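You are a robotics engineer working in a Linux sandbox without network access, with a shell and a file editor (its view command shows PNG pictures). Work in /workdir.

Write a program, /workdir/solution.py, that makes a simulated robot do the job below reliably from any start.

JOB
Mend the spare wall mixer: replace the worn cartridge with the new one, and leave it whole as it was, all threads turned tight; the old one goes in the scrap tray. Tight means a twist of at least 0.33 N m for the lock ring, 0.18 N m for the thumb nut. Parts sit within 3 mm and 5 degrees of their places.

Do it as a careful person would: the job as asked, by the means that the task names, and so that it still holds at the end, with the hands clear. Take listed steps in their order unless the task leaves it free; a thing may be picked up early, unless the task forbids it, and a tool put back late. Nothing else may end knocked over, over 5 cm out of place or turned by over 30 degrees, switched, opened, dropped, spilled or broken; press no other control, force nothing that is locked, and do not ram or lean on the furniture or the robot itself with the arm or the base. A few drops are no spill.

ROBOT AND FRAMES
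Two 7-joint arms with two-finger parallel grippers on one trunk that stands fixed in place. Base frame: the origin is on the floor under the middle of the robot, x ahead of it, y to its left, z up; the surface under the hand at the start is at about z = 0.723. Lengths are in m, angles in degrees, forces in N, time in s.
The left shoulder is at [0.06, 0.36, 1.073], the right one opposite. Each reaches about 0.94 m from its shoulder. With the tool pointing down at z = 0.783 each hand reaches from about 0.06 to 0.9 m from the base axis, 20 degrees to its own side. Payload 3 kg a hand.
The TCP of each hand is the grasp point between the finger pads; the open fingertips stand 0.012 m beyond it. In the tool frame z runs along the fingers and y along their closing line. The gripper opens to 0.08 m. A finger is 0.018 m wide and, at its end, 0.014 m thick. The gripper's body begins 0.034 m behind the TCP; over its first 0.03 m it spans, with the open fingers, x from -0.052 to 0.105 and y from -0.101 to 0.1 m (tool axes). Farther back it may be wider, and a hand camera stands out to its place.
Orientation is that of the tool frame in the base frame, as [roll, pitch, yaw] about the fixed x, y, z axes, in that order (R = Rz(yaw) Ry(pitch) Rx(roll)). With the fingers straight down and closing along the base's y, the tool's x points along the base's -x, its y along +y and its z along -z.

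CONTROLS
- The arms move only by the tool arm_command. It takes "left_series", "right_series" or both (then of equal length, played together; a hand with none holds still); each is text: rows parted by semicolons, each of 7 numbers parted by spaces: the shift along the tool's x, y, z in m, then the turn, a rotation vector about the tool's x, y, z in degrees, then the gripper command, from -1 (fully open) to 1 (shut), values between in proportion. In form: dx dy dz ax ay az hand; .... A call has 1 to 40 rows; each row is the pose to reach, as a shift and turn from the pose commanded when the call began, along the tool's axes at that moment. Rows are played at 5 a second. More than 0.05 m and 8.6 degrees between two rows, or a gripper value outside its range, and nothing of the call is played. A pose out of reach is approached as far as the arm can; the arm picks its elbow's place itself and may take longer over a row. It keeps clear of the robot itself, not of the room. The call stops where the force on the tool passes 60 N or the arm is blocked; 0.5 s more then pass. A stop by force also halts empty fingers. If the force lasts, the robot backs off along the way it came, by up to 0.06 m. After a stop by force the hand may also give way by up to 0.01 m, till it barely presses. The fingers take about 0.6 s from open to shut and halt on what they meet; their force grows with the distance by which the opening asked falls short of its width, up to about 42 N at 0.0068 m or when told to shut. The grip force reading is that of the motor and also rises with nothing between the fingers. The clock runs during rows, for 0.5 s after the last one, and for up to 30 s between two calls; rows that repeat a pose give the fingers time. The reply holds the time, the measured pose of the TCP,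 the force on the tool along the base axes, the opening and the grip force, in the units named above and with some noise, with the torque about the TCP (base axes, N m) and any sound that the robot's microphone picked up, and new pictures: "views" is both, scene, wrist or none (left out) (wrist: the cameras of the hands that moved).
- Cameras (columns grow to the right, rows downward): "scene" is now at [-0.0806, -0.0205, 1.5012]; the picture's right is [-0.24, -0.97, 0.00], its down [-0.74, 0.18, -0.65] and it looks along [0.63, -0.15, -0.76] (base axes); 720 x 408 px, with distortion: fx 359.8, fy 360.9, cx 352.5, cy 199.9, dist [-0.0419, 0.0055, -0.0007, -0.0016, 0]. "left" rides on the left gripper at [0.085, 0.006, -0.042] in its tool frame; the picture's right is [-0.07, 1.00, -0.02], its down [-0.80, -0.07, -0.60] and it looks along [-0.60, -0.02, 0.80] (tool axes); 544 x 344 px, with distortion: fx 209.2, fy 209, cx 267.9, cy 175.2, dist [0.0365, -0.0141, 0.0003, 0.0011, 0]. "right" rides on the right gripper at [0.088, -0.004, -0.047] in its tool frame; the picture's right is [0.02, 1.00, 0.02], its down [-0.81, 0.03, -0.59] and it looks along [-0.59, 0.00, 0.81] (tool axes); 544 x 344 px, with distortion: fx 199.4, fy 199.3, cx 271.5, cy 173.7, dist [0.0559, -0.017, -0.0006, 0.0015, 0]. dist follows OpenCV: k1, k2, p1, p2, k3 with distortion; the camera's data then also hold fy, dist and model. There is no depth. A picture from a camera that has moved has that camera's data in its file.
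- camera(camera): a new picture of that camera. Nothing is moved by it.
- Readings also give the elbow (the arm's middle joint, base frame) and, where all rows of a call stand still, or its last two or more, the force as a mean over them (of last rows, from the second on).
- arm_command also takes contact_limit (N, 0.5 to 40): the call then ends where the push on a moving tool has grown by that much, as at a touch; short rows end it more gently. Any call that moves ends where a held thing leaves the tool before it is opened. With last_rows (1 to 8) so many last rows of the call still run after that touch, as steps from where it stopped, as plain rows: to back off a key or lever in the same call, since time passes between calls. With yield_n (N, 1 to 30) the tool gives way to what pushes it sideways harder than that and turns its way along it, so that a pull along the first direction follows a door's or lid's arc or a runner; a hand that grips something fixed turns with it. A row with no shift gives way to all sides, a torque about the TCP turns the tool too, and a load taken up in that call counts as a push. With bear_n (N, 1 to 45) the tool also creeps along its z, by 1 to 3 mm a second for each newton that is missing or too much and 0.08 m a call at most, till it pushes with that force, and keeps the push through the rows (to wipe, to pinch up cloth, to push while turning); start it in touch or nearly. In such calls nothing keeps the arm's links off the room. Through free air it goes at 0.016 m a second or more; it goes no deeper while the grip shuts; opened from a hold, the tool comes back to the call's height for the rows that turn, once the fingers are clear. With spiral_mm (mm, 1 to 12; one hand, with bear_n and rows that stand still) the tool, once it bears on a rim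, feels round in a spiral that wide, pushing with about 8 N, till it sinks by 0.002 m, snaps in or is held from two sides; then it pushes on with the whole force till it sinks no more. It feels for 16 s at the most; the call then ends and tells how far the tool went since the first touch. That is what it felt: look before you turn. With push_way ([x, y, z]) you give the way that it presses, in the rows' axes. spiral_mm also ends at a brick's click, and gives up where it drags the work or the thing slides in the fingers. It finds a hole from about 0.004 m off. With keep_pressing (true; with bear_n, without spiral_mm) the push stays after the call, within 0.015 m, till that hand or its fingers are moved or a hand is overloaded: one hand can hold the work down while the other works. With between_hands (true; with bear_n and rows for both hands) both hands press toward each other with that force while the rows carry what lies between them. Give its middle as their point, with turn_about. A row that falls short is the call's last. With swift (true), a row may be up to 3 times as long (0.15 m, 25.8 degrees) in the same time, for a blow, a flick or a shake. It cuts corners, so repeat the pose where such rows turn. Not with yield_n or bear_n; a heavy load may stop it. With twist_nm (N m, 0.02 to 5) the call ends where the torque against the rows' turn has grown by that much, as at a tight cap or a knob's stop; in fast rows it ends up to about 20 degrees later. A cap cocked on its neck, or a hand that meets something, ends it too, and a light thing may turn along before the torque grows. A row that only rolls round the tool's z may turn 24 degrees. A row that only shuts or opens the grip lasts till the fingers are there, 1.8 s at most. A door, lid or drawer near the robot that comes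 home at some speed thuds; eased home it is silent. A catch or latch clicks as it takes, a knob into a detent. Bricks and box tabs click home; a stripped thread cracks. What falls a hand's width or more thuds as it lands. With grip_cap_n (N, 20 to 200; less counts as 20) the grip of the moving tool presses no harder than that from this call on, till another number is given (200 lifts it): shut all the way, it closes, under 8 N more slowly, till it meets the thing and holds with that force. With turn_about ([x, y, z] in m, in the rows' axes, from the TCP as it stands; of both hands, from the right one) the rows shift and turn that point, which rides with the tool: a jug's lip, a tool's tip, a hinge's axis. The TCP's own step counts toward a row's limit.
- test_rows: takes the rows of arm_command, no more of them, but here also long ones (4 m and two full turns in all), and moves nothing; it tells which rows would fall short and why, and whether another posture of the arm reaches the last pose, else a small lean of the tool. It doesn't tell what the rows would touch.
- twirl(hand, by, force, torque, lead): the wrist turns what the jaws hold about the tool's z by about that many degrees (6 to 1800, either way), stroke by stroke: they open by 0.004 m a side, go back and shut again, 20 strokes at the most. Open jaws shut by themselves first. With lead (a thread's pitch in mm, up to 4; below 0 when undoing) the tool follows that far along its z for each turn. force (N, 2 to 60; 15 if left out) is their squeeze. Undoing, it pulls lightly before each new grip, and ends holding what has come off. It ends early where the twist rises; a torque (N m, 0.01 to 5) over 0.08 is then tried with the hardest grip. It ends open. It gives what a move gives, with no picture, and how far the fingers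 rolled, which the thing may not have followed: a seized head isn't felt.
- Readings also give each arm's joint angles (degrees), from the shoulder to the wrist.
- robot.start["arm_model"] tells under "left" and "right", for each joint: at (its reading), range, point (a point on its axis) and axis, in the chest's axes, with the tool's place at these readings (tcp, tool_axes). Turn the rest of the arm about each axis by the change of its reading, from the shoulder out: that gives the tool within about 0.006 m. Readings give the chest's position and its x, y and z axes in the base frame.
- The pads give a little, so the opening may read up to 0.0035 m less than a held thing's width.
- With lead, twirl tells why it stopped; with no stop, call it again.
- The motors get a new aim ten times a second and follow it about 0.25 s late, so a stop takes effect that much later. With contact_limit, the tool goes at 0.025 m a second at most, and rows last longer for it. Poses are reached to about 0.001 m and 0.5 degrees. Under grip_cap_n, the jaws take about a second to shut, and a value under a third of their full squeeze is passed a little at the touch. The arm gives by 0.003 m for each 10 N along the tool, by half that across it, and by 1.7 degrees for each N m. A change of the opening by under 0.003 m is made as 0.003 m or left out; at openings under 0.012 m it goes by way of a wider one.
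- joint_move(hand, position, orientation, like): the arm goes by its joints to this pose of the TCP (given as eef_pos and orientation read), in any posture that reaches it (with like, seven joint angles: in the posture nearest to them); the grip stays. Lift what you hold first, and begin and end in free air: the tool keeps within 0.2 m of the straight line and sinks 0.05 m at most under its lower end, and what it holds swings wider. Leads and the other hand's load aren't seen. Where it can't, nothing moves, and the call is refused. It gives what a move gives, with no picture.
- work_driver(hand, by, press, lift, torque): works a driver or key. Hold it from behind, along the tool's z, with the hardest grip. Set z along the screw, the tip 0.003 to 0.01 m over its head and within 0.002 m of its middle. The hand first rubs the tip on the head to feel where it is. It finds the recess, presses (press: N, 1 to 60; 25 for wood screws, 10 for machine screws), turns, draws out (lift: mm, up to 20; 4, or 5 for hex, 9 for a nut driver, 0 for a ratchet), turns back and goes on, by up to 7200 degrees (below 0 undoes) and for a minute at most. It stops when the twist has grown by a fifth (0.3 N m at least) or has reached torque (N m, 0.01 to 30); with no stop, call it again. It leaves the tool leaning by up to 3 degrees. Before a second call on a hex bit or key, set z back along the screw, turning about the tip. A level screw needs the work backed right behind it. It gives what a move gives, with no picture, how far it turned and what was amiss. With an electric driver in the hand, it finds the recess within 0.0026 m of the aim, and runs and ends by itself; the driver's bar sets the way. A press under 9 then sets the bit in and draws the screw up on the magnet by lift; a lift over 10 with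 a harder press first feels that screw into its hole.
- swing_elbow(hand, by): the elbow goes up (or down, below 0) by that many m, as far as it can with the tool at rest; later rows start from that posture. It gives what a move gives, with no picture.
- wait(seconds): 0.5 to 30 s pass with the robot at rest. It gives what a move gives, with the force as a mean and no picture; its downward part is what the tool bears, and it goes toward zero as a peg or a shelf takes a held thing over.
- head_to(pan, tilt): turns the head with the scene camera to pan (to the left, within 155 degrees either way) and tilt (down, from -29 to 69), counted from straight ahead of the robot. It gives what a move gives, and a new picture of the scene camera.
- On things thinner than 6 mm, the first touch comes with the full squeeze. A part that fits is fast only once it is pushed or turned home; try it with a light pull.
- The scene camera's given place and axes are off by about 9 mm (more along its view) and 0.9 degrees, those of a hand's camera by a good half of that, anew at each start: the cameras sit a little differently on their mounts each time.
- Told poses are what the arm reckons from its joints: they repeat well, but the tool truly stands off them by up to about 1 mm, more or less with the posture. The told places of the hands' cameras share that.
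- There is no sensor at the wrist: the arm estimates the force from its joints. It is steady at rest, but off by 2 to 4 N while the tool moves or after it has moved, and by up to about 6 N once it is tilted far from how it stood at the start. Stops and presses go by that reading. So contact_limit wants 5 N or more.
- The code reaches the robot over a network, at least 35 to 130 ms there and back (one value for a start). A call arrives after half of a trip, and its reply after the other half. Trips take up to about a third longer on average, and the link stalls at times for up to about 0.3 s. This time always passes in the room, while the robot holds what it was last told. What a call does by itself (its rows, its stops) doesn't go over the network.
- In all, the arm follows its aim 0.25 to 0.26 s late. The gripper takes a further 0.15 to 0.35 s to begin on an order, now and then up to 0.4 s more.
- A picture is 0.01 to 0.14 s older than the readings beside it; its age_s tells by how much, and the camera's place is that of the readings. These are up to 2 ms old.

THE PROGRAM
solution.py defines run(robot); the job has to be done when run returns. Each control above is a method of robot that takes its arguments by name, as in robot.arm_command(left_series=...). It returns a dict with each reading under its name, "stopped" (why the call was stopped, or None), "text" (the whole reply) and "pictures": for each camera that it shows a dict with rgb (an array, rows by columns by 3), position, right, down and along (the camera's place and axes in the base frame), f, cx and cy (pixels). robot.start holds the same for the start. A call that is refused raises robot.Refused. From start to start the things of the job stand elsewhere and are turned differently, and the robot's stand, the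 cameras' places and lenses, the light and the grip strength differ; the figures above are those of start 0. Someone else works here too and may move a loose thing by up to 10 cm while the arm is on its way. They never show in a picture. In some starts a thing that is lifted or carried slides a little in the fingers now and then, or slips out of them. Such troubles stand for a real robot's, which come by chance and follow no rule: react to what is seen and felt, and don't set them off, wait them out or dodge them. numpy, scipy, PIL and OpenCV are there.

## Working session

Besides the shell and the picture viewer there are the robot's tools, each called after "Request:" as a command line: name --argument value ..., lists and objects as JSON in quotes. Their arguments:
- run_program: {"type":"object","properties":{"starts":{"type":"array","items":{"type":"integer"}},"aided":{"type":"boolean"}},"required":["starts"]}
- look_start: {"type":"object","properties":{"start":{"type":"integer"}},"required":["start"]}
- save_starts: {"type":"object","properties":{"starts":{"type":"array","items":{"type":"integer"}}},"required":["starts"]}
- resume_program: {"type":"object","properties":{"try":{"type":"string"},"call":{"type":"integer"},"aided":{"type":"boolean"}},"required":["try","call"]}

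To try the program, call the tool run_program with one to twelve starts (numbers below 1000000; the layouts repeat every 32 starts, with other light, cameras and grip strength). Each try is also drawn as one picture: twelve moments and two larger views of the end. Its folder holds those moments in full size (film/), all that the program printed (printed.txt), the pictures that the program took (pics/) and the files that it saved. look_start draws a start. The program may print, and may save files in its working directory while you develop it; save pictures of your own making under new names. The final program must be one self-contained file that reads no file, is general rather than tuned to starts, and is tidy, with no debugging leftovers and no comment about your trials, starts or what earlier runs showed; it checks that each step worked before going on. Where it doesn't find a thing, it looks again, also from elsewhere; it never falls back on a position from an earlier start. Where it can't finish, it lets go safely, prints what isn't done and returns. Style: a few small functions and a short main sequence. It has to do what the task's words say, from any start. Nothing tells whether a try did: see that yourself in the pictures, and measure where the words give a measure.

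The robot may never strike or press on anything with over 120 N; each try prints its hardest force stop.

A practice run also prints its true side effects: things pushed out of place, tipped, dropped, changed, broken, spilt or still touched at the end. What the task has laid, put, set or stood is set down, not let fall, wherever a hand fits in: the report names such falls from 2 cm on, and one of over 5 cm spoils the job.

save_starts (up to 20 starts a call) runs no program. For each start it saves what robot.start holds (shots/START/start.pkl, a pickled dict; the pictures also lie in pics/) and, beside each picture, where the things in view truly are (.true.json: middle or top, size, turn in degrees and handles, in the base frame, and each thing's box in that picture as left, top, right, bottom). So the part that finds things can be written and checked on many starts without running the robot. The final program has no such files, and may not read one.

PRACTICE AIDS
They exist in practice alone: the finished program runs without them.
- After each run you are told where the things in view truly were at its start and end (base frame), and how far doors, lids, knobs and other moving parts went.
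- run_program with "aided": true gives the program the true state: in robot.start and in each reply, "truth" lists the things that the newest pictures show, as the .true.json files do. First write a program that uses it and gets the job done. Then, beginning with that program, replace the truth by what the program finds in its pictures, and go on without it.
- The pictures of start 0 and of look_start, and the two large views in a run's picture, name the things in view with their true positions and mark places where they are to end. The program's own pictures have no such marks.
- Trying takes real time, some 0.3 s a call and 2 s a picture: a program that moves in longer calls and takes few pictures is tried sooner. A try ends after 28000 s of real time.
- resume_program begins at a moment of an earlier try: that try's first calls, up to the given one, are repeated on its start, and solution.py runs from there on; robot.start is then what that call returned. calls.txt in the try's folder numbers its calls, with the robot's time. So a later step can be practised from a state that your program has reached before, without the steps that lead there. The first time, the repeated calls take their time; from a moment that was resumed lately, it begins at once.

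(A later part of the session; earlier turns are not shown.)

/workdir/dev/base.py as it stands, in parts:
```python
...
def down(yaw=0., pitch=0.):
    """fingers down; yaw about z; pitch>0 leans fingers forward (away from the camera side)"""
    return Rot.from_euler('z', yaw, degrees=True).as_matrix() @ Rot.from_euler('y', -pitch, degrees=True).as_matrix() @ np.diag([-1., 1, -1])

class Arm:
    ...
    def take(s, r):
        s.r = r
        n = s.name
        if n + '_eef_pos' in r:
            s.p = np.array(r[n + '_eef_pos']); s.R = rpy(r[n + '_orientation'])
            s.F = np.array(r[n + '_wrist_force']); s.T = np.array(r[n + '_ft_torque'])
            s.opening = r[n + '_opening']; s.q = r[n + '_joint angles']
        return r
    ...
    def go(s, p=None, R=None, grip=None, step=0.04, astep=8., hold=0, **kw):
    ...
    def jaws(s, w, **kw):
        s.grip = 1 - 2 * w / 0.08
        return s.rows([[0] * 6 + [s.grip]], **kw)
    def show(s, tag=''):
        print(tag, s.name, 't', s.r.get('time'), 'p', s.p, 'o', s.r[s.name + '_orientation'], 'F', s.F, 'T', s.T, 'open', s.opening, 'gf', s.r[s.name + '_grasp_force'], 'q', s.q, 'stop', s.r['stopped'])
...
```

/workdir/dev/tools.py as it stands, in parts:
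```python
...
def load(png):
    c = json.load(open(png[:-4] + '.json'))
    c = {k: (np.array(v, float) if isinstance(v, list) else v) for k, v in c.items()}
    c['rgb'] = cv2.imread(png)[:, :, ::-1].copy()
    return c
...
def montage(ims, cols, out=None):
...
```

View /workdir/dev/m1.png

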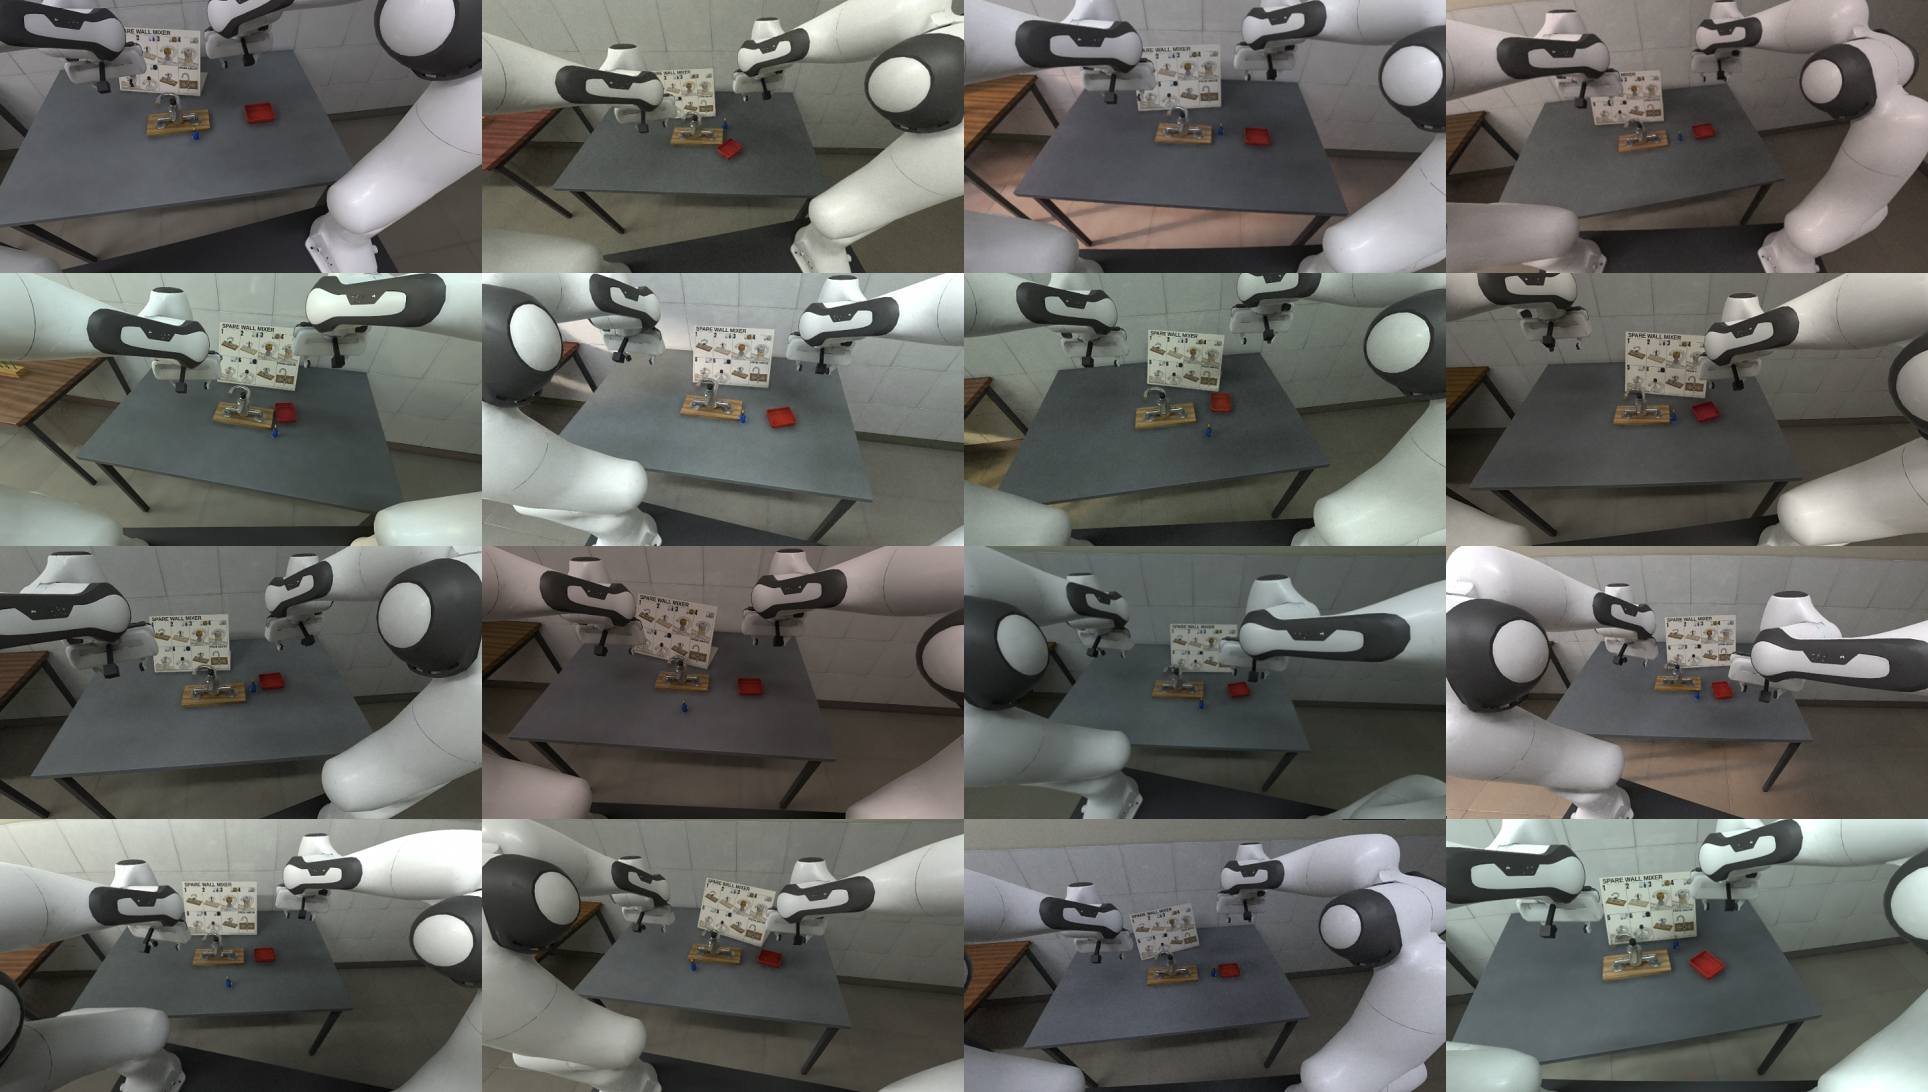

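View /workdir/dev/m2.png

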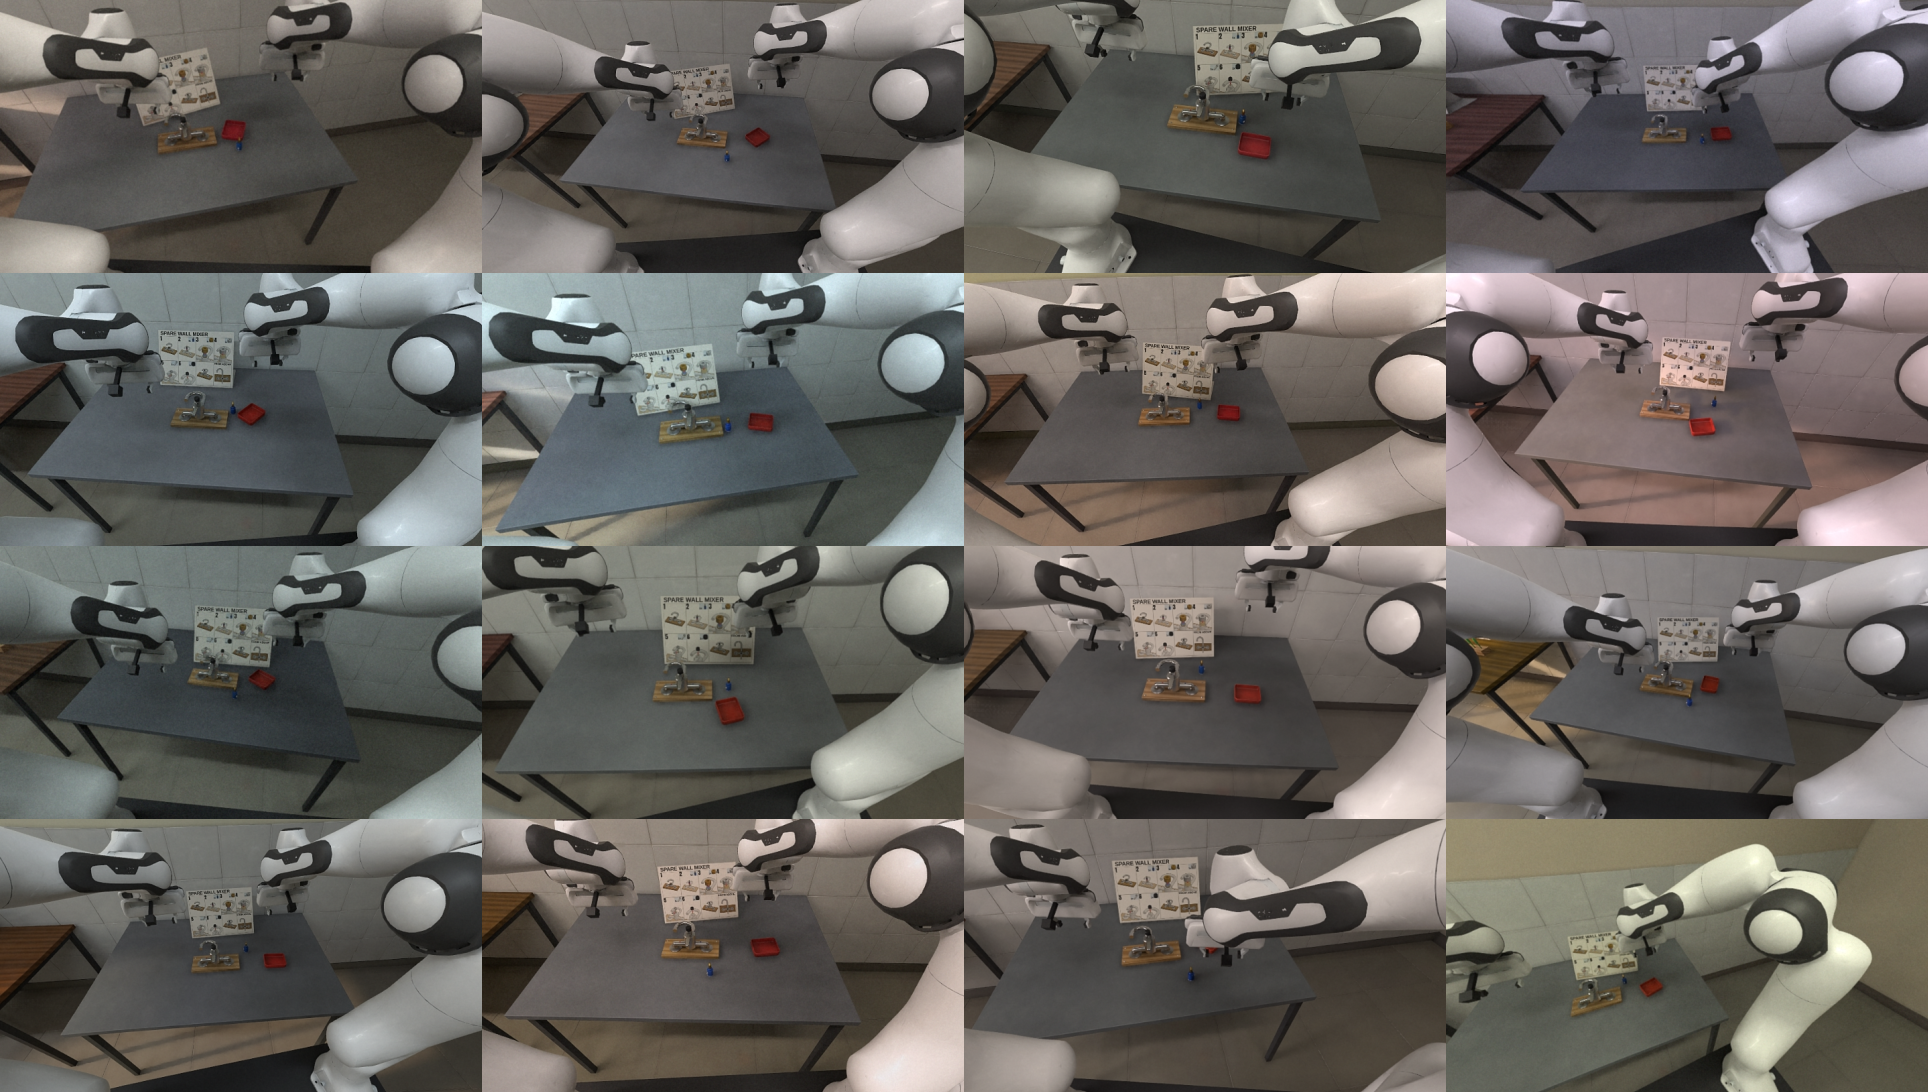

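View /workdir/dev/z.png

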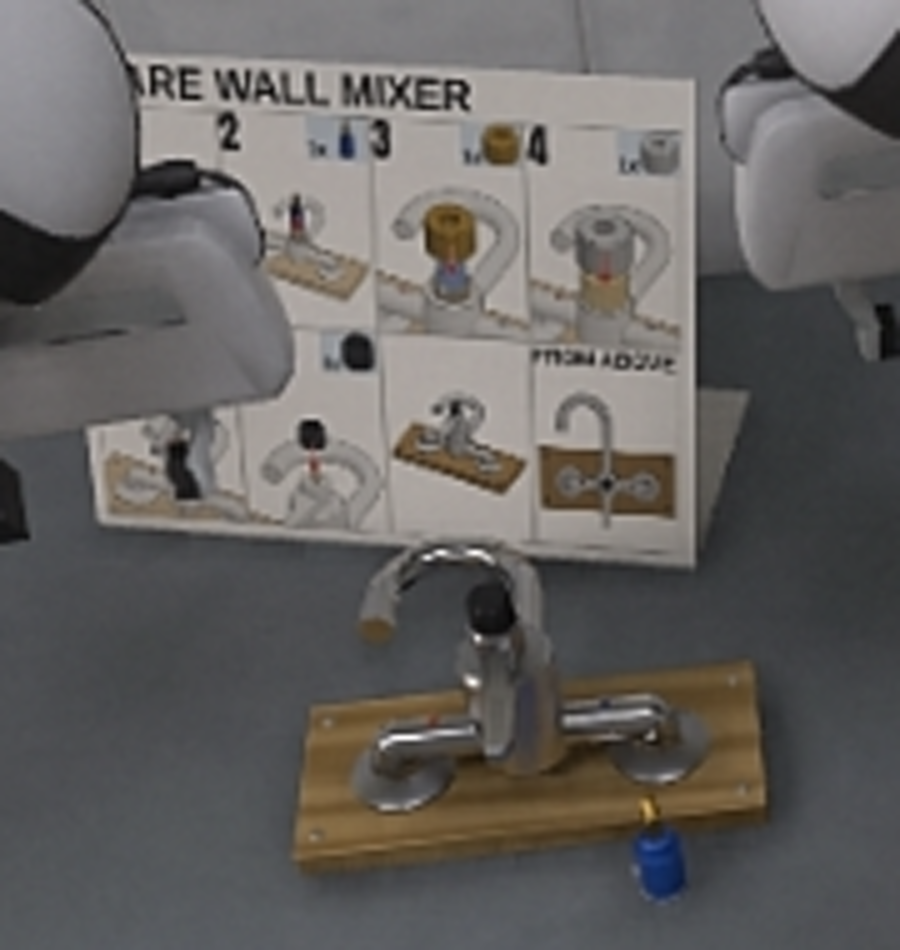

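```bash
cd /workdir && cat > dev/e1.py <<'EOF'
def run(robot):
    L, Rr = Arm(robot,'left'), Arm(robot,'right')
    print(robot.start.get('truth'))
    Rr.go([0.45,-0.45,1.05],down())
    for p,R in [([0.70,0.12,1.02],down(0,30)),([0.80,0.2,0.98],down(-10,25)),([0.78,0.02,0.98],down(-10,25)),([0.647,0.049,0.95],down(-6)),([0.647,0.049,0.89],down(-6)),
              ([0.647,0.049,0.89],down(-66)),([0.647,0.049,0.89],down(54)),([0.647,0.049,0.93],down(-6,-30)),([0.5,0.0,0.93],down(0)),([0.5,-0.01,0.8],down(0)),([0.545,-0.01,0.8],down(0)),([0.5,0.06,0.83],down(0,10)),([0.5,0.06,0.95],down(0,10))]:
        r=L.go(p,R,views='wrist'); L.show()
    print(r['text'])
EOF
cat dev/base.py dev/e1.py > solution.py
```

```text
(no output)
```

Request:
run_program --starts '[0]' --aided true

```text
start 0: the program ran to its end; ended at 27 s after 14 calls; force stops 0; side effects: none; picture: runs/003_start0/film.png
truly, at the start (base frame, m): new cartridge middle [0.553, -0.01, 0.76], turned -176.0 degrees; cover sleeve middle [0.647, 0.049, 0.81], turned -96.0 degrees; mixer lever middle [0.612, 0.053, 0.837], turned -96.0 degrees; thumb nut middle [0.647, 0.049, 0.857], turned 34.0 degrees; scrap top [0.615, -0.297, 0.727], turned -96.0 degrees; scrap tray middle [0.615, -0.297, 0.737], turned -96.0 degrees
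truly, at the end (base frame, m): new cartridge middle [0.553, -0.01, 0.76], turned -176.0 degrees; cover sleeve middle [0.647, 0.049, 0.81], turned -96.0 degrees; mixer lever middle [0.612, 0.053, 0.837], turned -96.0 degrees; thumb nut middle [0.647, 0.049, 0.857], turned 34.0 degrees; scrap top [0.615, -0.297, 0.727], turned -96.0 degrees; scrap tray middle [0.615, -0.297, 0.737], turned -96.0 degrees
7] open 0.0799 gf 0.0 q [17.2, 27.7, 12.1, 98.8, -6.5, 54.1, 25.5] stop None
 left t 11.1 p [0.6472 0.0503 0.89  ] o [179.8, -0.2, 174.2] F [-0.3  1.  -0.2] T [0.05 0.05 0.23] open 0.0799 gf 0.0 q [18.1, 32.7, 10.9, 100.3, -8.1, 48.0, 26.9] stop None
 left t 13.4 p [0.6474 0.0491 0.8902] o [-179.7, 0.2, 113.8] F [0.2 0.  0.2] T [0.05 0.05 0.19] open 0.0799 gf 0.1 q [8.8, 34.3, 21.6, 100.1, -15.5, 48.6, -29.0] stop None
 left t 17.3 p [0.6472 0.0491 0.8899] o [-179.8, 0.0, -125.8] F [ 1.   1.1 -0.2] T [-0.14  0.1  -0.01] open 0.0799 gf 0.0 q [28.3, 32.1, -0.4, 100.7, 0.3, 46.9, 81.9] stop None
 left t 19.9 p [0.6462 0.0488 0.9301] o [179.6, -29.8, 174.2] F [ 1.8 -0.5 -0.2] T [0.13 0.17 0.14] open 0.0799 gf 0.1 q [16.4, 50.8, 14.5, 61.3, -0.5, 96.8, 22.6] stop None
 left t 21.4 p [5.001e-01 1.000e-04 9.302e-01] o [-179.9, 0.1, -179.7] F [ 0.6  0.9 -0.5] T [-0.04  0.17  0.02] open 0.0799 gf 0.1 q [23.5, 14.5, 16.1, 122.6, -5.8, 43.5, 43.6] stop None
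 left t 22.8 p [ 0.4992 -0.0101  0.7999] o [179.9, -0.3, 179.7] F [ 1.   0.6 -0.3] T [-0.07  0.07  0.12] open 0.0799 gf 0.1 q [27.4, 31.0, 12.0, 120.7, -12.4, 29.7, 48.3] stop None
 left t 23.9 p [ 0.545  -0.0106  0.8002] o [179.9, 0.0, 179.8] F [ 0.1  0.7 -0.9] T [-0.02  0.06  0.17] open 0.0799 gf 0.0 q [25.9, 35.1, 11.4, 112.8, -12.1, 33.2, 45.2] stop None
 left t 25.3 p [0.4992 0.0598 0.83  ] o [-179.8, 10.0, -179.7] F [-0.3  0.7 -0.5] T [ 0.05 -0.08  0.07] open 0.0799 gf 0.0 q [30.0, 20.3, 3.1, 135.4, -22.2, 16.9, 53.9] stop None
 left t 26.7 p [0.5005 0.0605 0.9497] o [-179.8, 9.8, -179.7] F [-0.4  0.9 -0.3] T [-0.02 -0.06 -0.12] open 0.0799 gf 0.1 q [26.4, 4.2, 8.5, 135.5, -11.4, 32.7, 44.3] stop None
time: 26.7
left_eef_pos: [0.5005, 0.0605, 0.9497]
left_orientation: [-179.8, 9.8, -179.7]
left_wrist_force: [-0.4, 0.9, -0.3]
left_ft_torque: [-0.02, -0.06, -0.12]
left_opening: 0.0799
left_grasp_force: 0.1
left_joint angles: [26.4, 4.2, 8.5, 135.5, -11.4, 32.7, 44.3]
left_elbow: [0.1481, 0.3031, 1.382]
right_eef_pos: [0.45, -0.45, 1.05]
right_orientation: [180.0, 0.0, 180.0]
right_wrist_force: [-0.2, 1.0, 0.6]
right_ft_torque: [-0.04, 0.04, 0.07]
right_opening: 0.0799
right_grasp_force: 0.1
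right_joint angles: [-2.6, -24.9, -10.0, 147.1, -5.0, 57.5, -9.0]
right_elbow: [-0.0001, -0.3719, 1.3941]
left joints allow a turn about the tool's z of: [250.0, -70.0]
chest position: [0.0002, -0.0001, 1.073]
chest axes: [[1.0, 0.0001, -0.0003], [-0.0001, 1.0, 0.0001], [0.0003, -0.0001, 1.0]]
head pan, tilt: [-13.8, 49.4]
```

```bash
cd /workdir && ls runs/003_start0 runs/003_start0/pics; cat runs/003_start0/calls.txt | cut -c1-200; cd dev; python3 -c "
from tools import *
fs=sorted(glob.glob('../runs/003_start0/pics/*left.png'))
print(fs)
ims=[cv2.resize(load(f)['rgb'][::-1,::-1],None,fx=1.8,fy=1.8,interpolation=cv2.INTER_CUBIC) for f in fs]
montage(ims[1:5],2,'m1.png');montage(ims[5:9],2,'m2.png');montage(ims[9:13],2,'m3.png')
"
```

```text
runs/003_start0:
calls.txt
film
film.png
pics
printed.txt
solution.py

runs/003_start0/pics:
000_left.json
000_left.png
000_right.json
000_right.png
000_scene.json
000_scene.png
002_left.json
002_left.png
003_left.json
003_left.png
005_left.json
005_left.png
006_left.json
006_left.png
007_left.json
007_left.png
009_left.json
009_left.png
010_left.json
010_left.png
012_left.json
012_left.png
013_left.json
013_left.png
014_left.json
014_left.png
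016_left.json
016_left.png
017_left.json
017_left.png
018_left.json
018_left.png
1 2.2 s arm_command
2 3.8 s arm_command
3 6.1 s arm_command
4 7.7 s arm_command
5 9.3 s arm_command
6 11.1 s arm_command
7 13.4 s arm_command
8 17.3 s arm_command
9 19.9 s arm_command
10 21.4 s arm_command
11 22.8 s arm_command
12 23.9 s arm_command
13 25.3 s arm_command
14 26.7 s arm_command
['../runs/003_start0/pics/000_left.png', '../runs/003_start0/pics/002_left.png', '../runs/003_start0/pics/003_left.png', '../runs/003_start0/pics/005_left.png', '../runs/003_start0/pics/006_left.png', '../runs/003_start0/pics/007_left.png', '../runs/003_start0/pics/009_left.png', '../runs/003_start0/pics/010_left.png', '../runs/003_start0/pics/012_left.png', '../runs/003_start0/pics/013_left.png', '../runs/003_start0/pics/014_left.png', '../runs/003_start0/pics/016_left.png', '../runs/003_start0/pics/017_left.png', '../runs/003_start0/pics/018_left.png']
```

View /workdir/dev/m1.png

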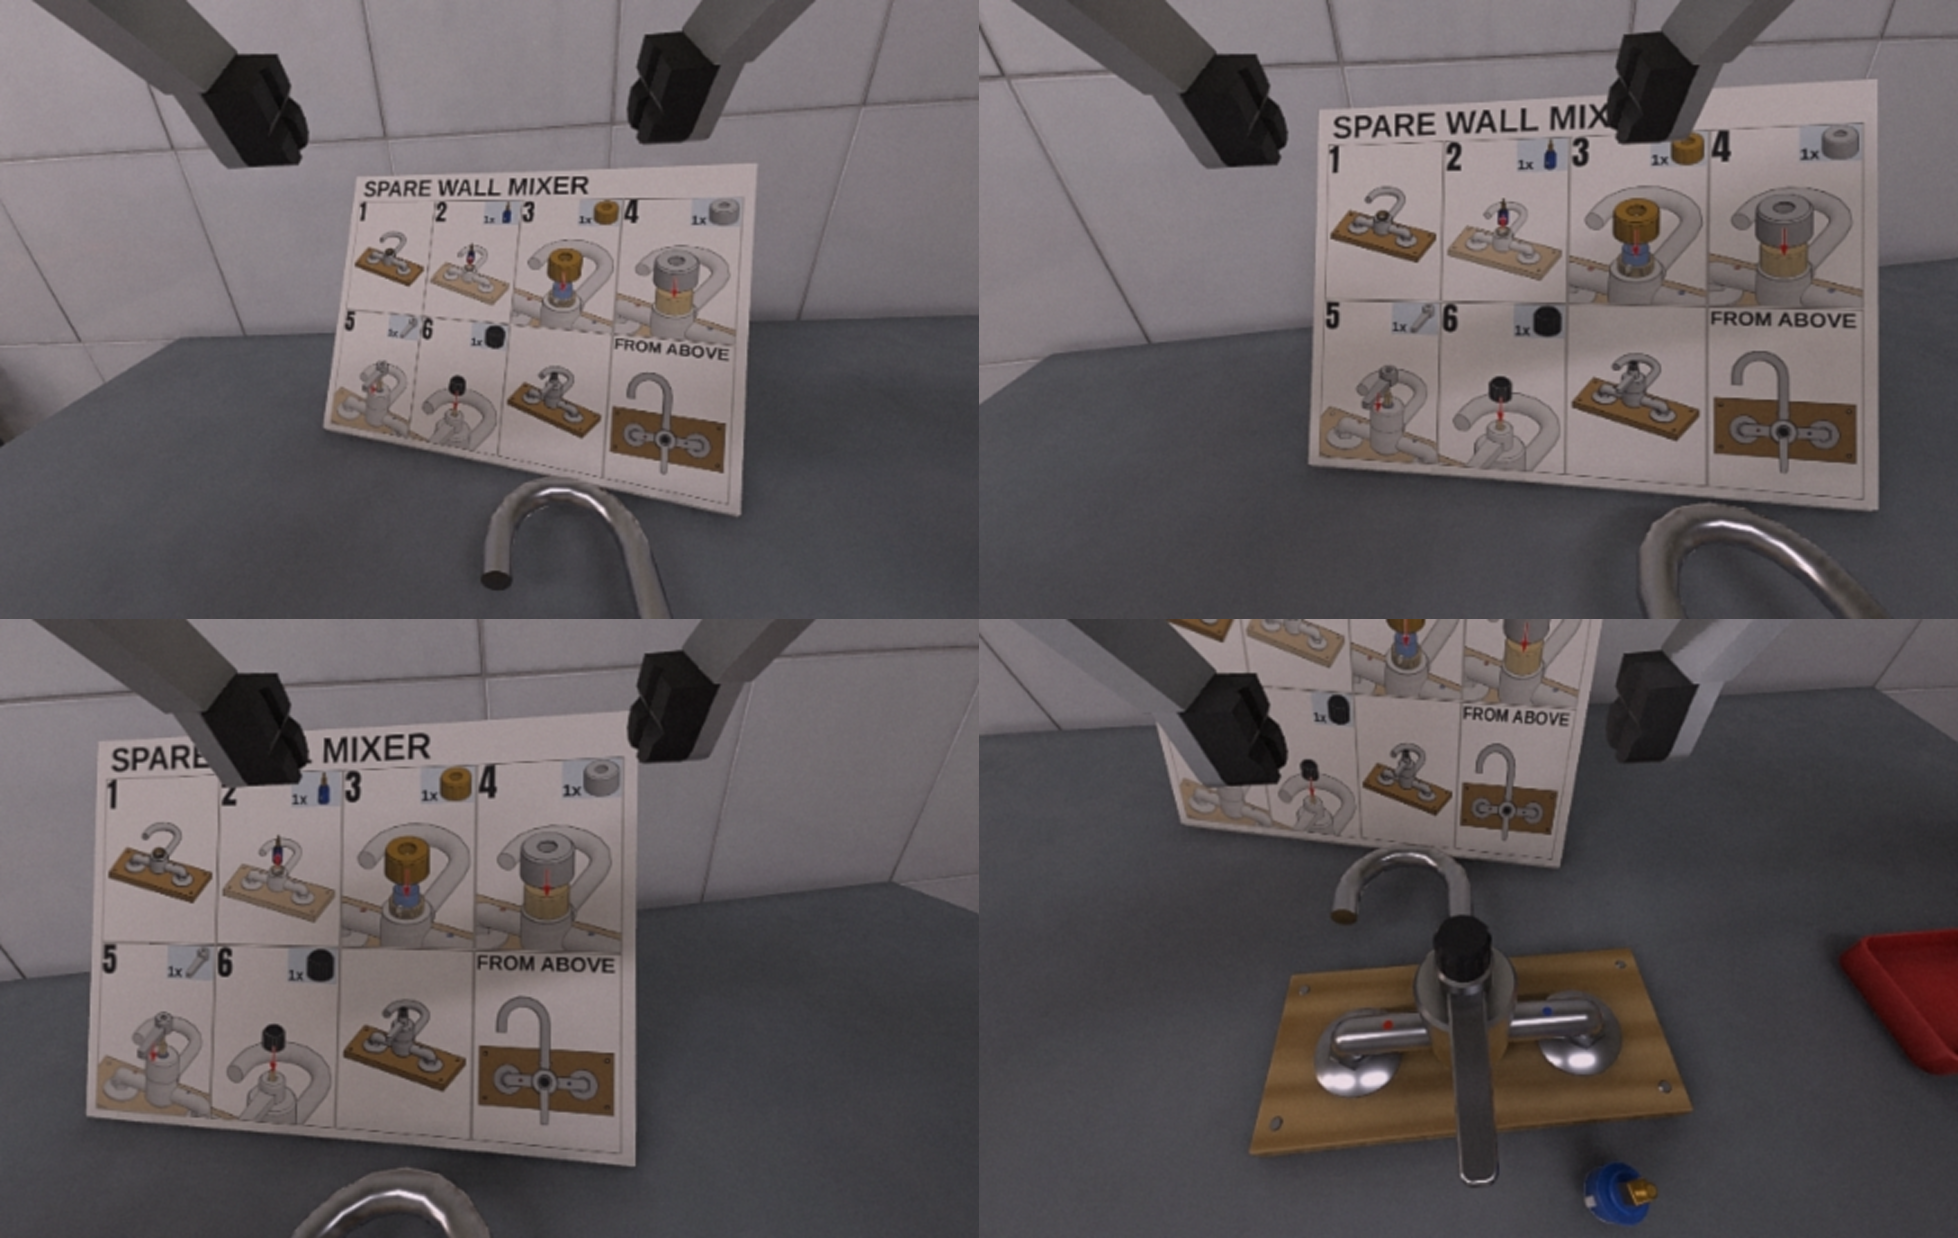

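View /workdir/dev/m2.png

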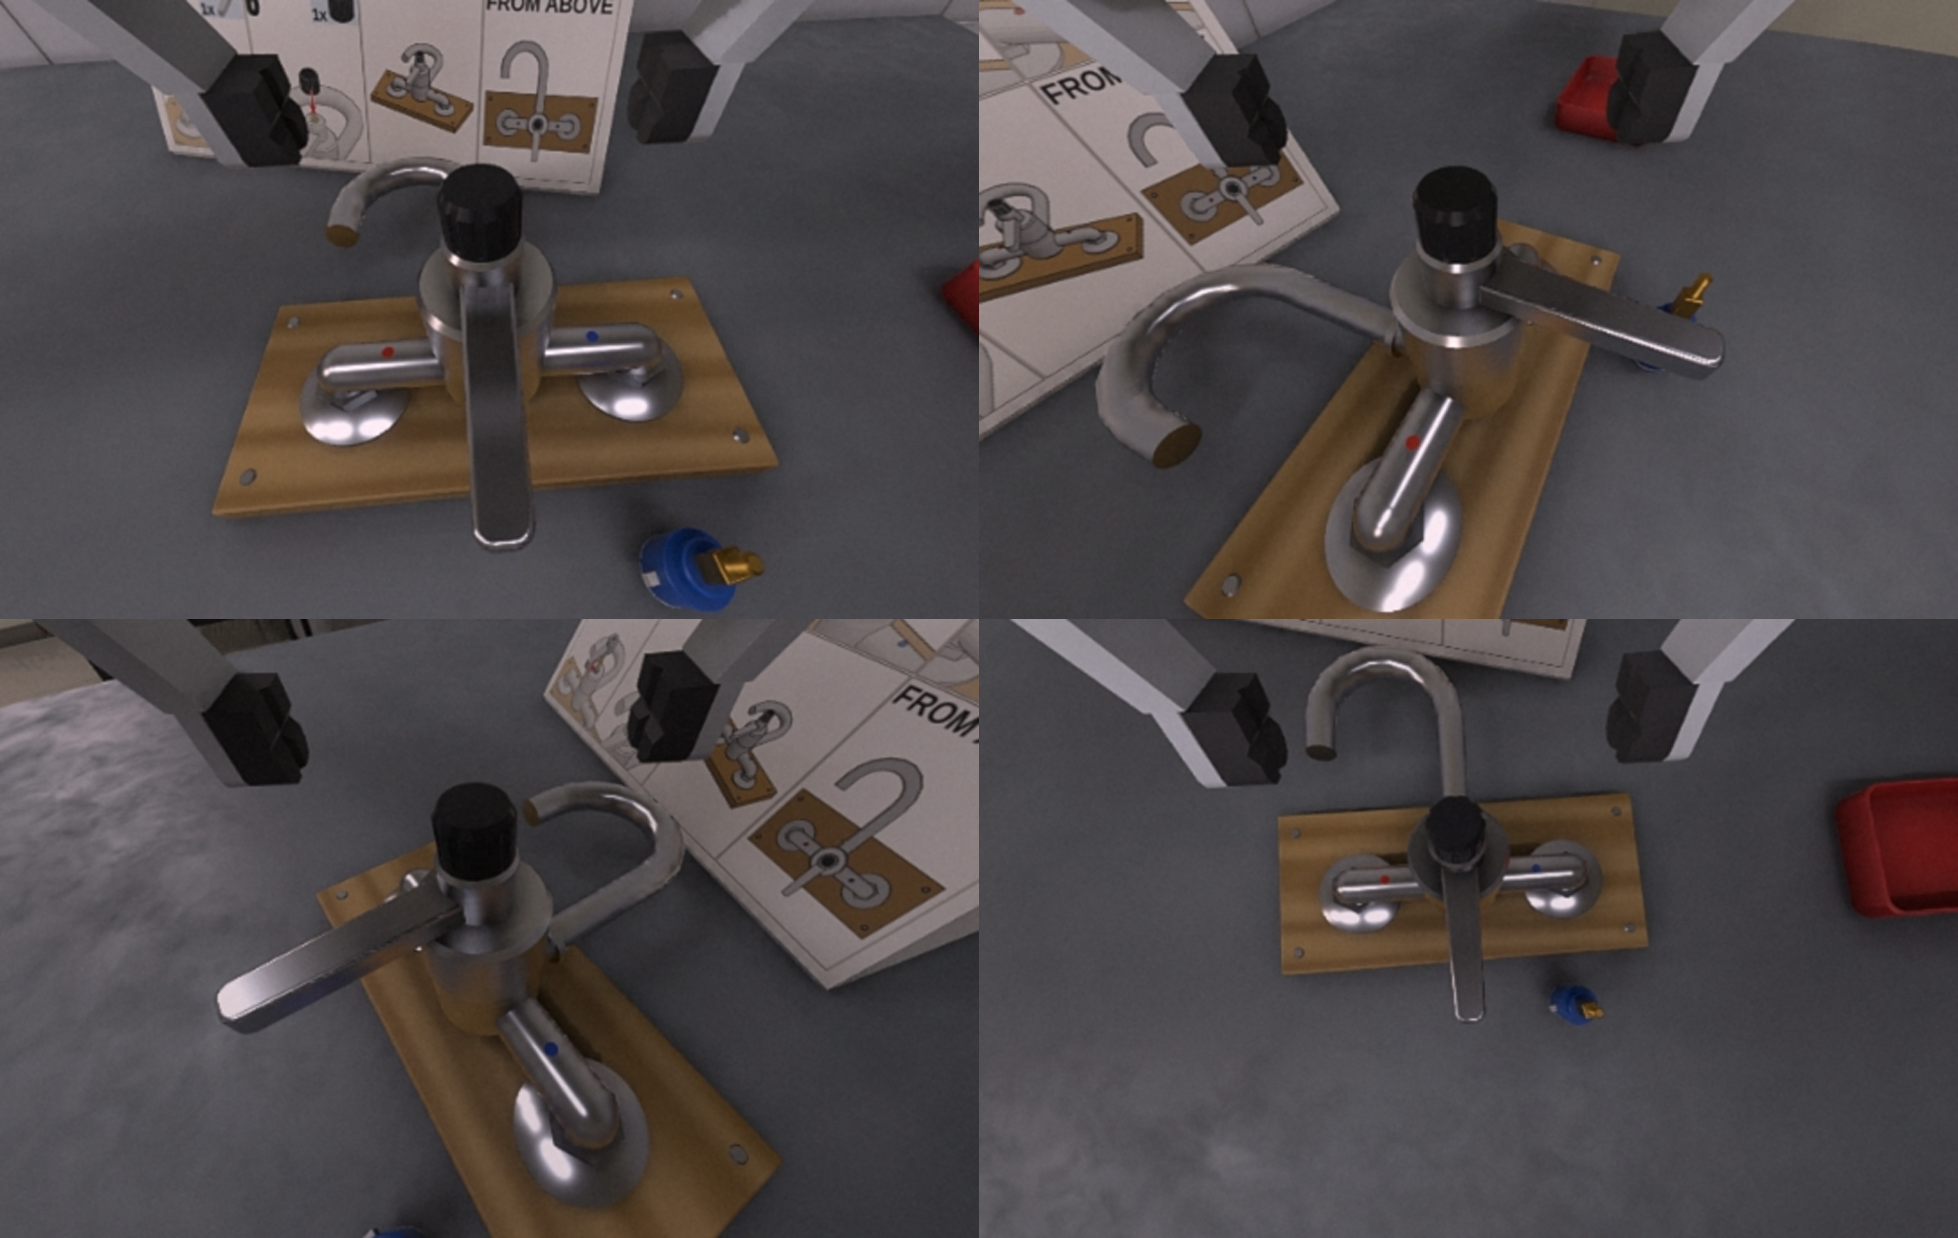

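View /workdir/dev/m3.png

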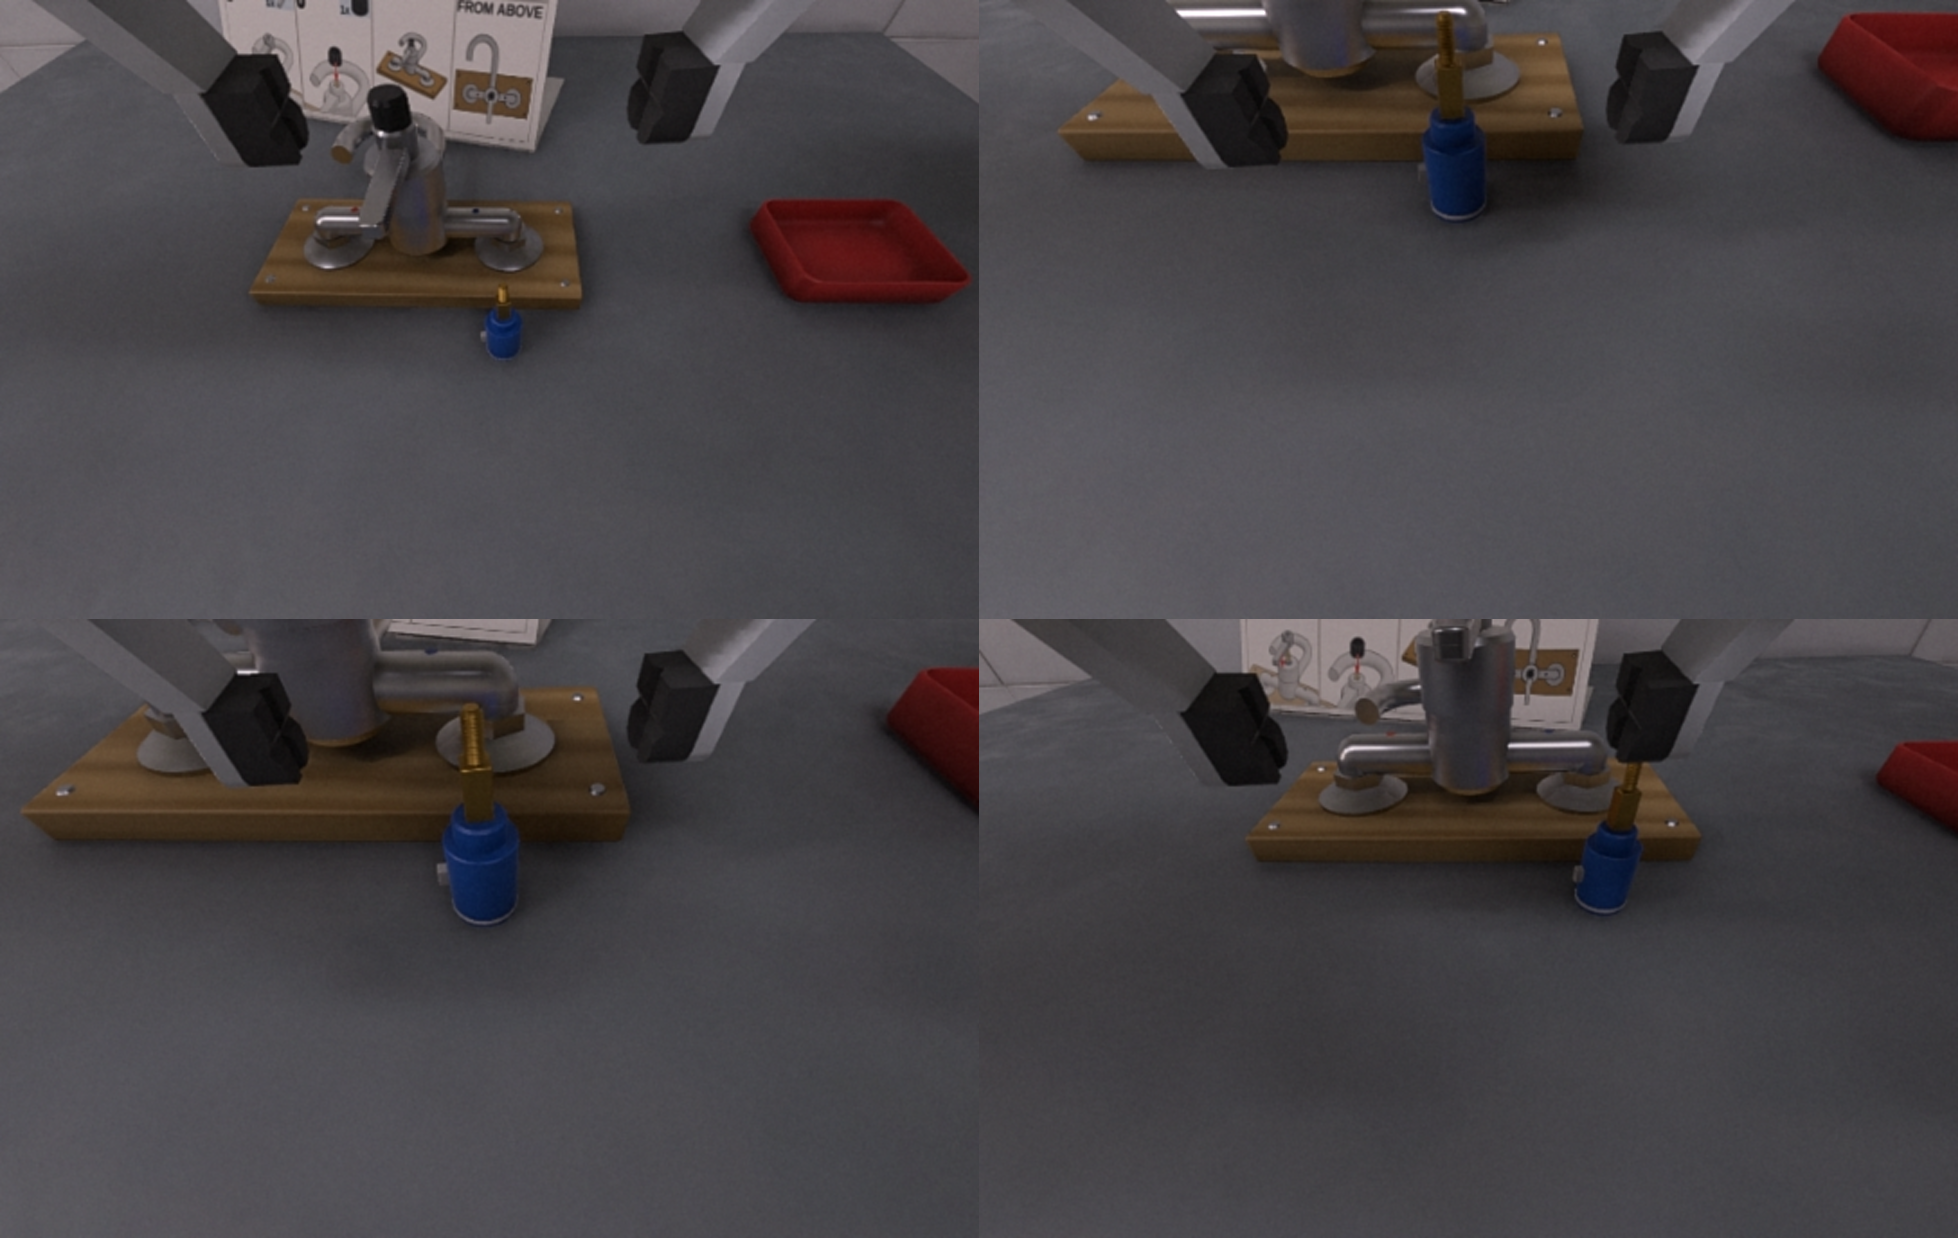

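```bash
cd /workdir && cat >> dev/base.py <<'EOF'

np.set_printoptions(precision=4, suppress=True, linewidth=200)
KNOWN = ('time','left_','right_','chest','head pan','left joints','right joints')
def extra(r):
    t = [l for l in r['text'].split('\n') if not l.startswith(KNOWN)]
    if t: print('   >>', ' | '.join(t))
def truth(r, names=None):
    out = {}
    for t in r.get('truth') or []:
        out[t['name']] = t
        if names and any(n in t['name'] for n in names):
            print('   T', t['name'], t.get('centre'), t['size'], t['yaw'], t.get('tilt'), t.get('foot_top_z'))
    return out
EOF
cat > dev/e2.py <<'EOF'
def run(robot):
    L, Rr = Arm(robot,'left'), Arm(robot,'right')
    Rr.go([0.45,-0.45,1.05],down())
    ax=np.array([0.647,0.049])
    L.go([*ax,0.90],down(-6),grip=0)
    L.go([*ax,0.862],down(-6),step=0.01); L.show()
    r=L.jaws(0,grip_cap_n=20,views='wrist'); L.show(); extra(r)
    r=L.take(robot.twirl(hand='left',by=-1080,force=30,torque=0.6,lead=-1.5)); L.show(); extra(r); print([k for k in r])
    r=L.go(views='wrist'); truth(r,['nut'])
    r=L.go(L.p+[0,0,0.03],contact_limit=8,views='wrist'); L.show(); extra(r); truth(r,['nut','worn','lever'])
EOF
cat dev/base.py dev/e2.py > solution.py
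```

```text
(no output)
```

Request:
run_program --starts '[0]' --aided true

```text
start 0: the program ran to its end; ended at 72 s after 7 calls; force stops 0; side effects: mx nut is still touched; mx nut was turned back after it was tightened; picture: runs/004_start0/film.png
truly, at the start (base frame, m): new cartridge middle [0.553, -0.01, 0.76], turned -176.0 degrees; cover sleeve middle [0.647, 0.049, 0.81], turned -96.0 degrees; mixer lever middle [0.612, 0.053, 0.837], turned -96.0 degrees; thumb nut middle [0.647, 0.049, 0.857], turned 34.0 degrees; scrap top [0.615, -0.297, 0.727], turned -96.0 degrees; scrap tray middle [0.615, -0.297, 0.737], turned -96.0 degrees
truly, at the end (base frame, m): new cartridge middle [0.553, -0.01, 0.76], turned -176.0 degrees; cover sleeve middle [0.647, 0.049, 0.81], turned -96.0 degrees; mixer lever middle [0.612, 0.053, 0.837], turned -96.0 degrees; thumb nut middle [0.647, 0.049, 0.859], turned 136.0 degrees; scrap top [0.615, -0.297, 0.727], turned -96.0 degrees; leaflet middle [0.955, 0.09, 0.849], turned -110.0 degrees; scrap tray middle [0.615, -0.297, 0.737], turned -96.0 degrees
 left t 5.5 p [0.6465 0.0492 0.8621] o [-179.8, -0.1, 173.7] F [-0.1 -0.3 -0.5] T [0.16 0.08 0.1 ] open 0.04 gf 0.1 q [20.9, 35.1, 7.7, 100.7, -5.9, 44.6, 25.2] stop None
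 left t 7.5 p [0.647  0.0495 0.8623] o [-179.8, -0.1, 173.7] F [ 0.1 -0.2 -0.7] T [0.2  0.06 0.05] open 0.0223 gf 19.9 q [21.0, 35.1, 7.7, 100.7, -6.0, 44.6, 25.2] stop None
 left t 69.6 p [0.6467 0.0498 0.8649] o [-179.3, -0.1, -85.5] F [0.4 0.2 0.1] T [0.06 0.15 0.12] open 0.0353 gf 0.1 q [41.2, 35.3, -14.7, 101.2, 11.7, 44.4, 115.3] stop None
   >> fingers rolled: -820.0 | strokes: 6
['stopped', 'text', 'time', 'left_eef_pos', 'left_orientation', 'left_wrist_force', 'left_mean force', 'left_ft_torque', 'left_opening', 'left_grasp_force', 'left_joint angles', 'left_elbow', 'right_eef_pos', 'right_orientation', 'right_wrist_force', 'right_mean force', 'right_ft_torque', 'right_opening', 'right_grasp_force', 'right_joint angles', 'right_elbow', 'chest position', 'chest axes', 'head pan, tilt', 'fingers rolled', 'strokes', 'truth', 'pictures']
   T thumb nut [0.647, 0.049, 0.859] [0.024, 0.024, 0.017] 136.0 0 [0.85, 0.868]
 left t 72.3 p [0.6467 0.0498 0.8649] o [-179.5, -0.1, -85.5] F [0.5 0.  0. ] T [0.05 0.27 0.1 ] open 0.0223 gf 20.5 q [41.1, 35.3, -14.7, 101.0, 11.8, 44.7, 115.1] stop stopped in row 1 (left hand): the force on the tool changed by as much as was asked; the commanded pose now lies on the row's line, as far along as the tool got
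   >> stopped in row 1 (left hand): the force on the tool changed by as much as was asked; the commanded pose now lies on the row's line, as far along as the tool got
   T mixer lever [0.612, 0.053, 0.837] [0.026, 0.094, 0.02] -96.0 1 [0.827, 0.848]
   T thumb nut [0.647, 0.049, 0.859] [0.024, 0.024, 0.017] 136.0 0 [0.85, 0.868]
```

```bash
cd /workdir && cat > dev/e2.py <<'EOF'
def run(robot):
    L, Rr = Arm(robot,'left'), Arm(robot,'right')
    for k in range(4):
        r=L.take(robot.twirl(hand='left',by=-360,force=30,lead=-1.0)); L.show(); extra(r); truth(r,['nut'])
        r=robot.camera(camera='left'); truth(r,['nut'])
        if L.opening<0.026: break
    r=L.go(L.p+[0,0,0.03],contact_limit=8,views='wrist'); L.show(); extra(r); truth(r,['nut','worn','lever'])
EOF
cat dev/base.py dev/e2.py > solution.py
```

```text
(no output)
```

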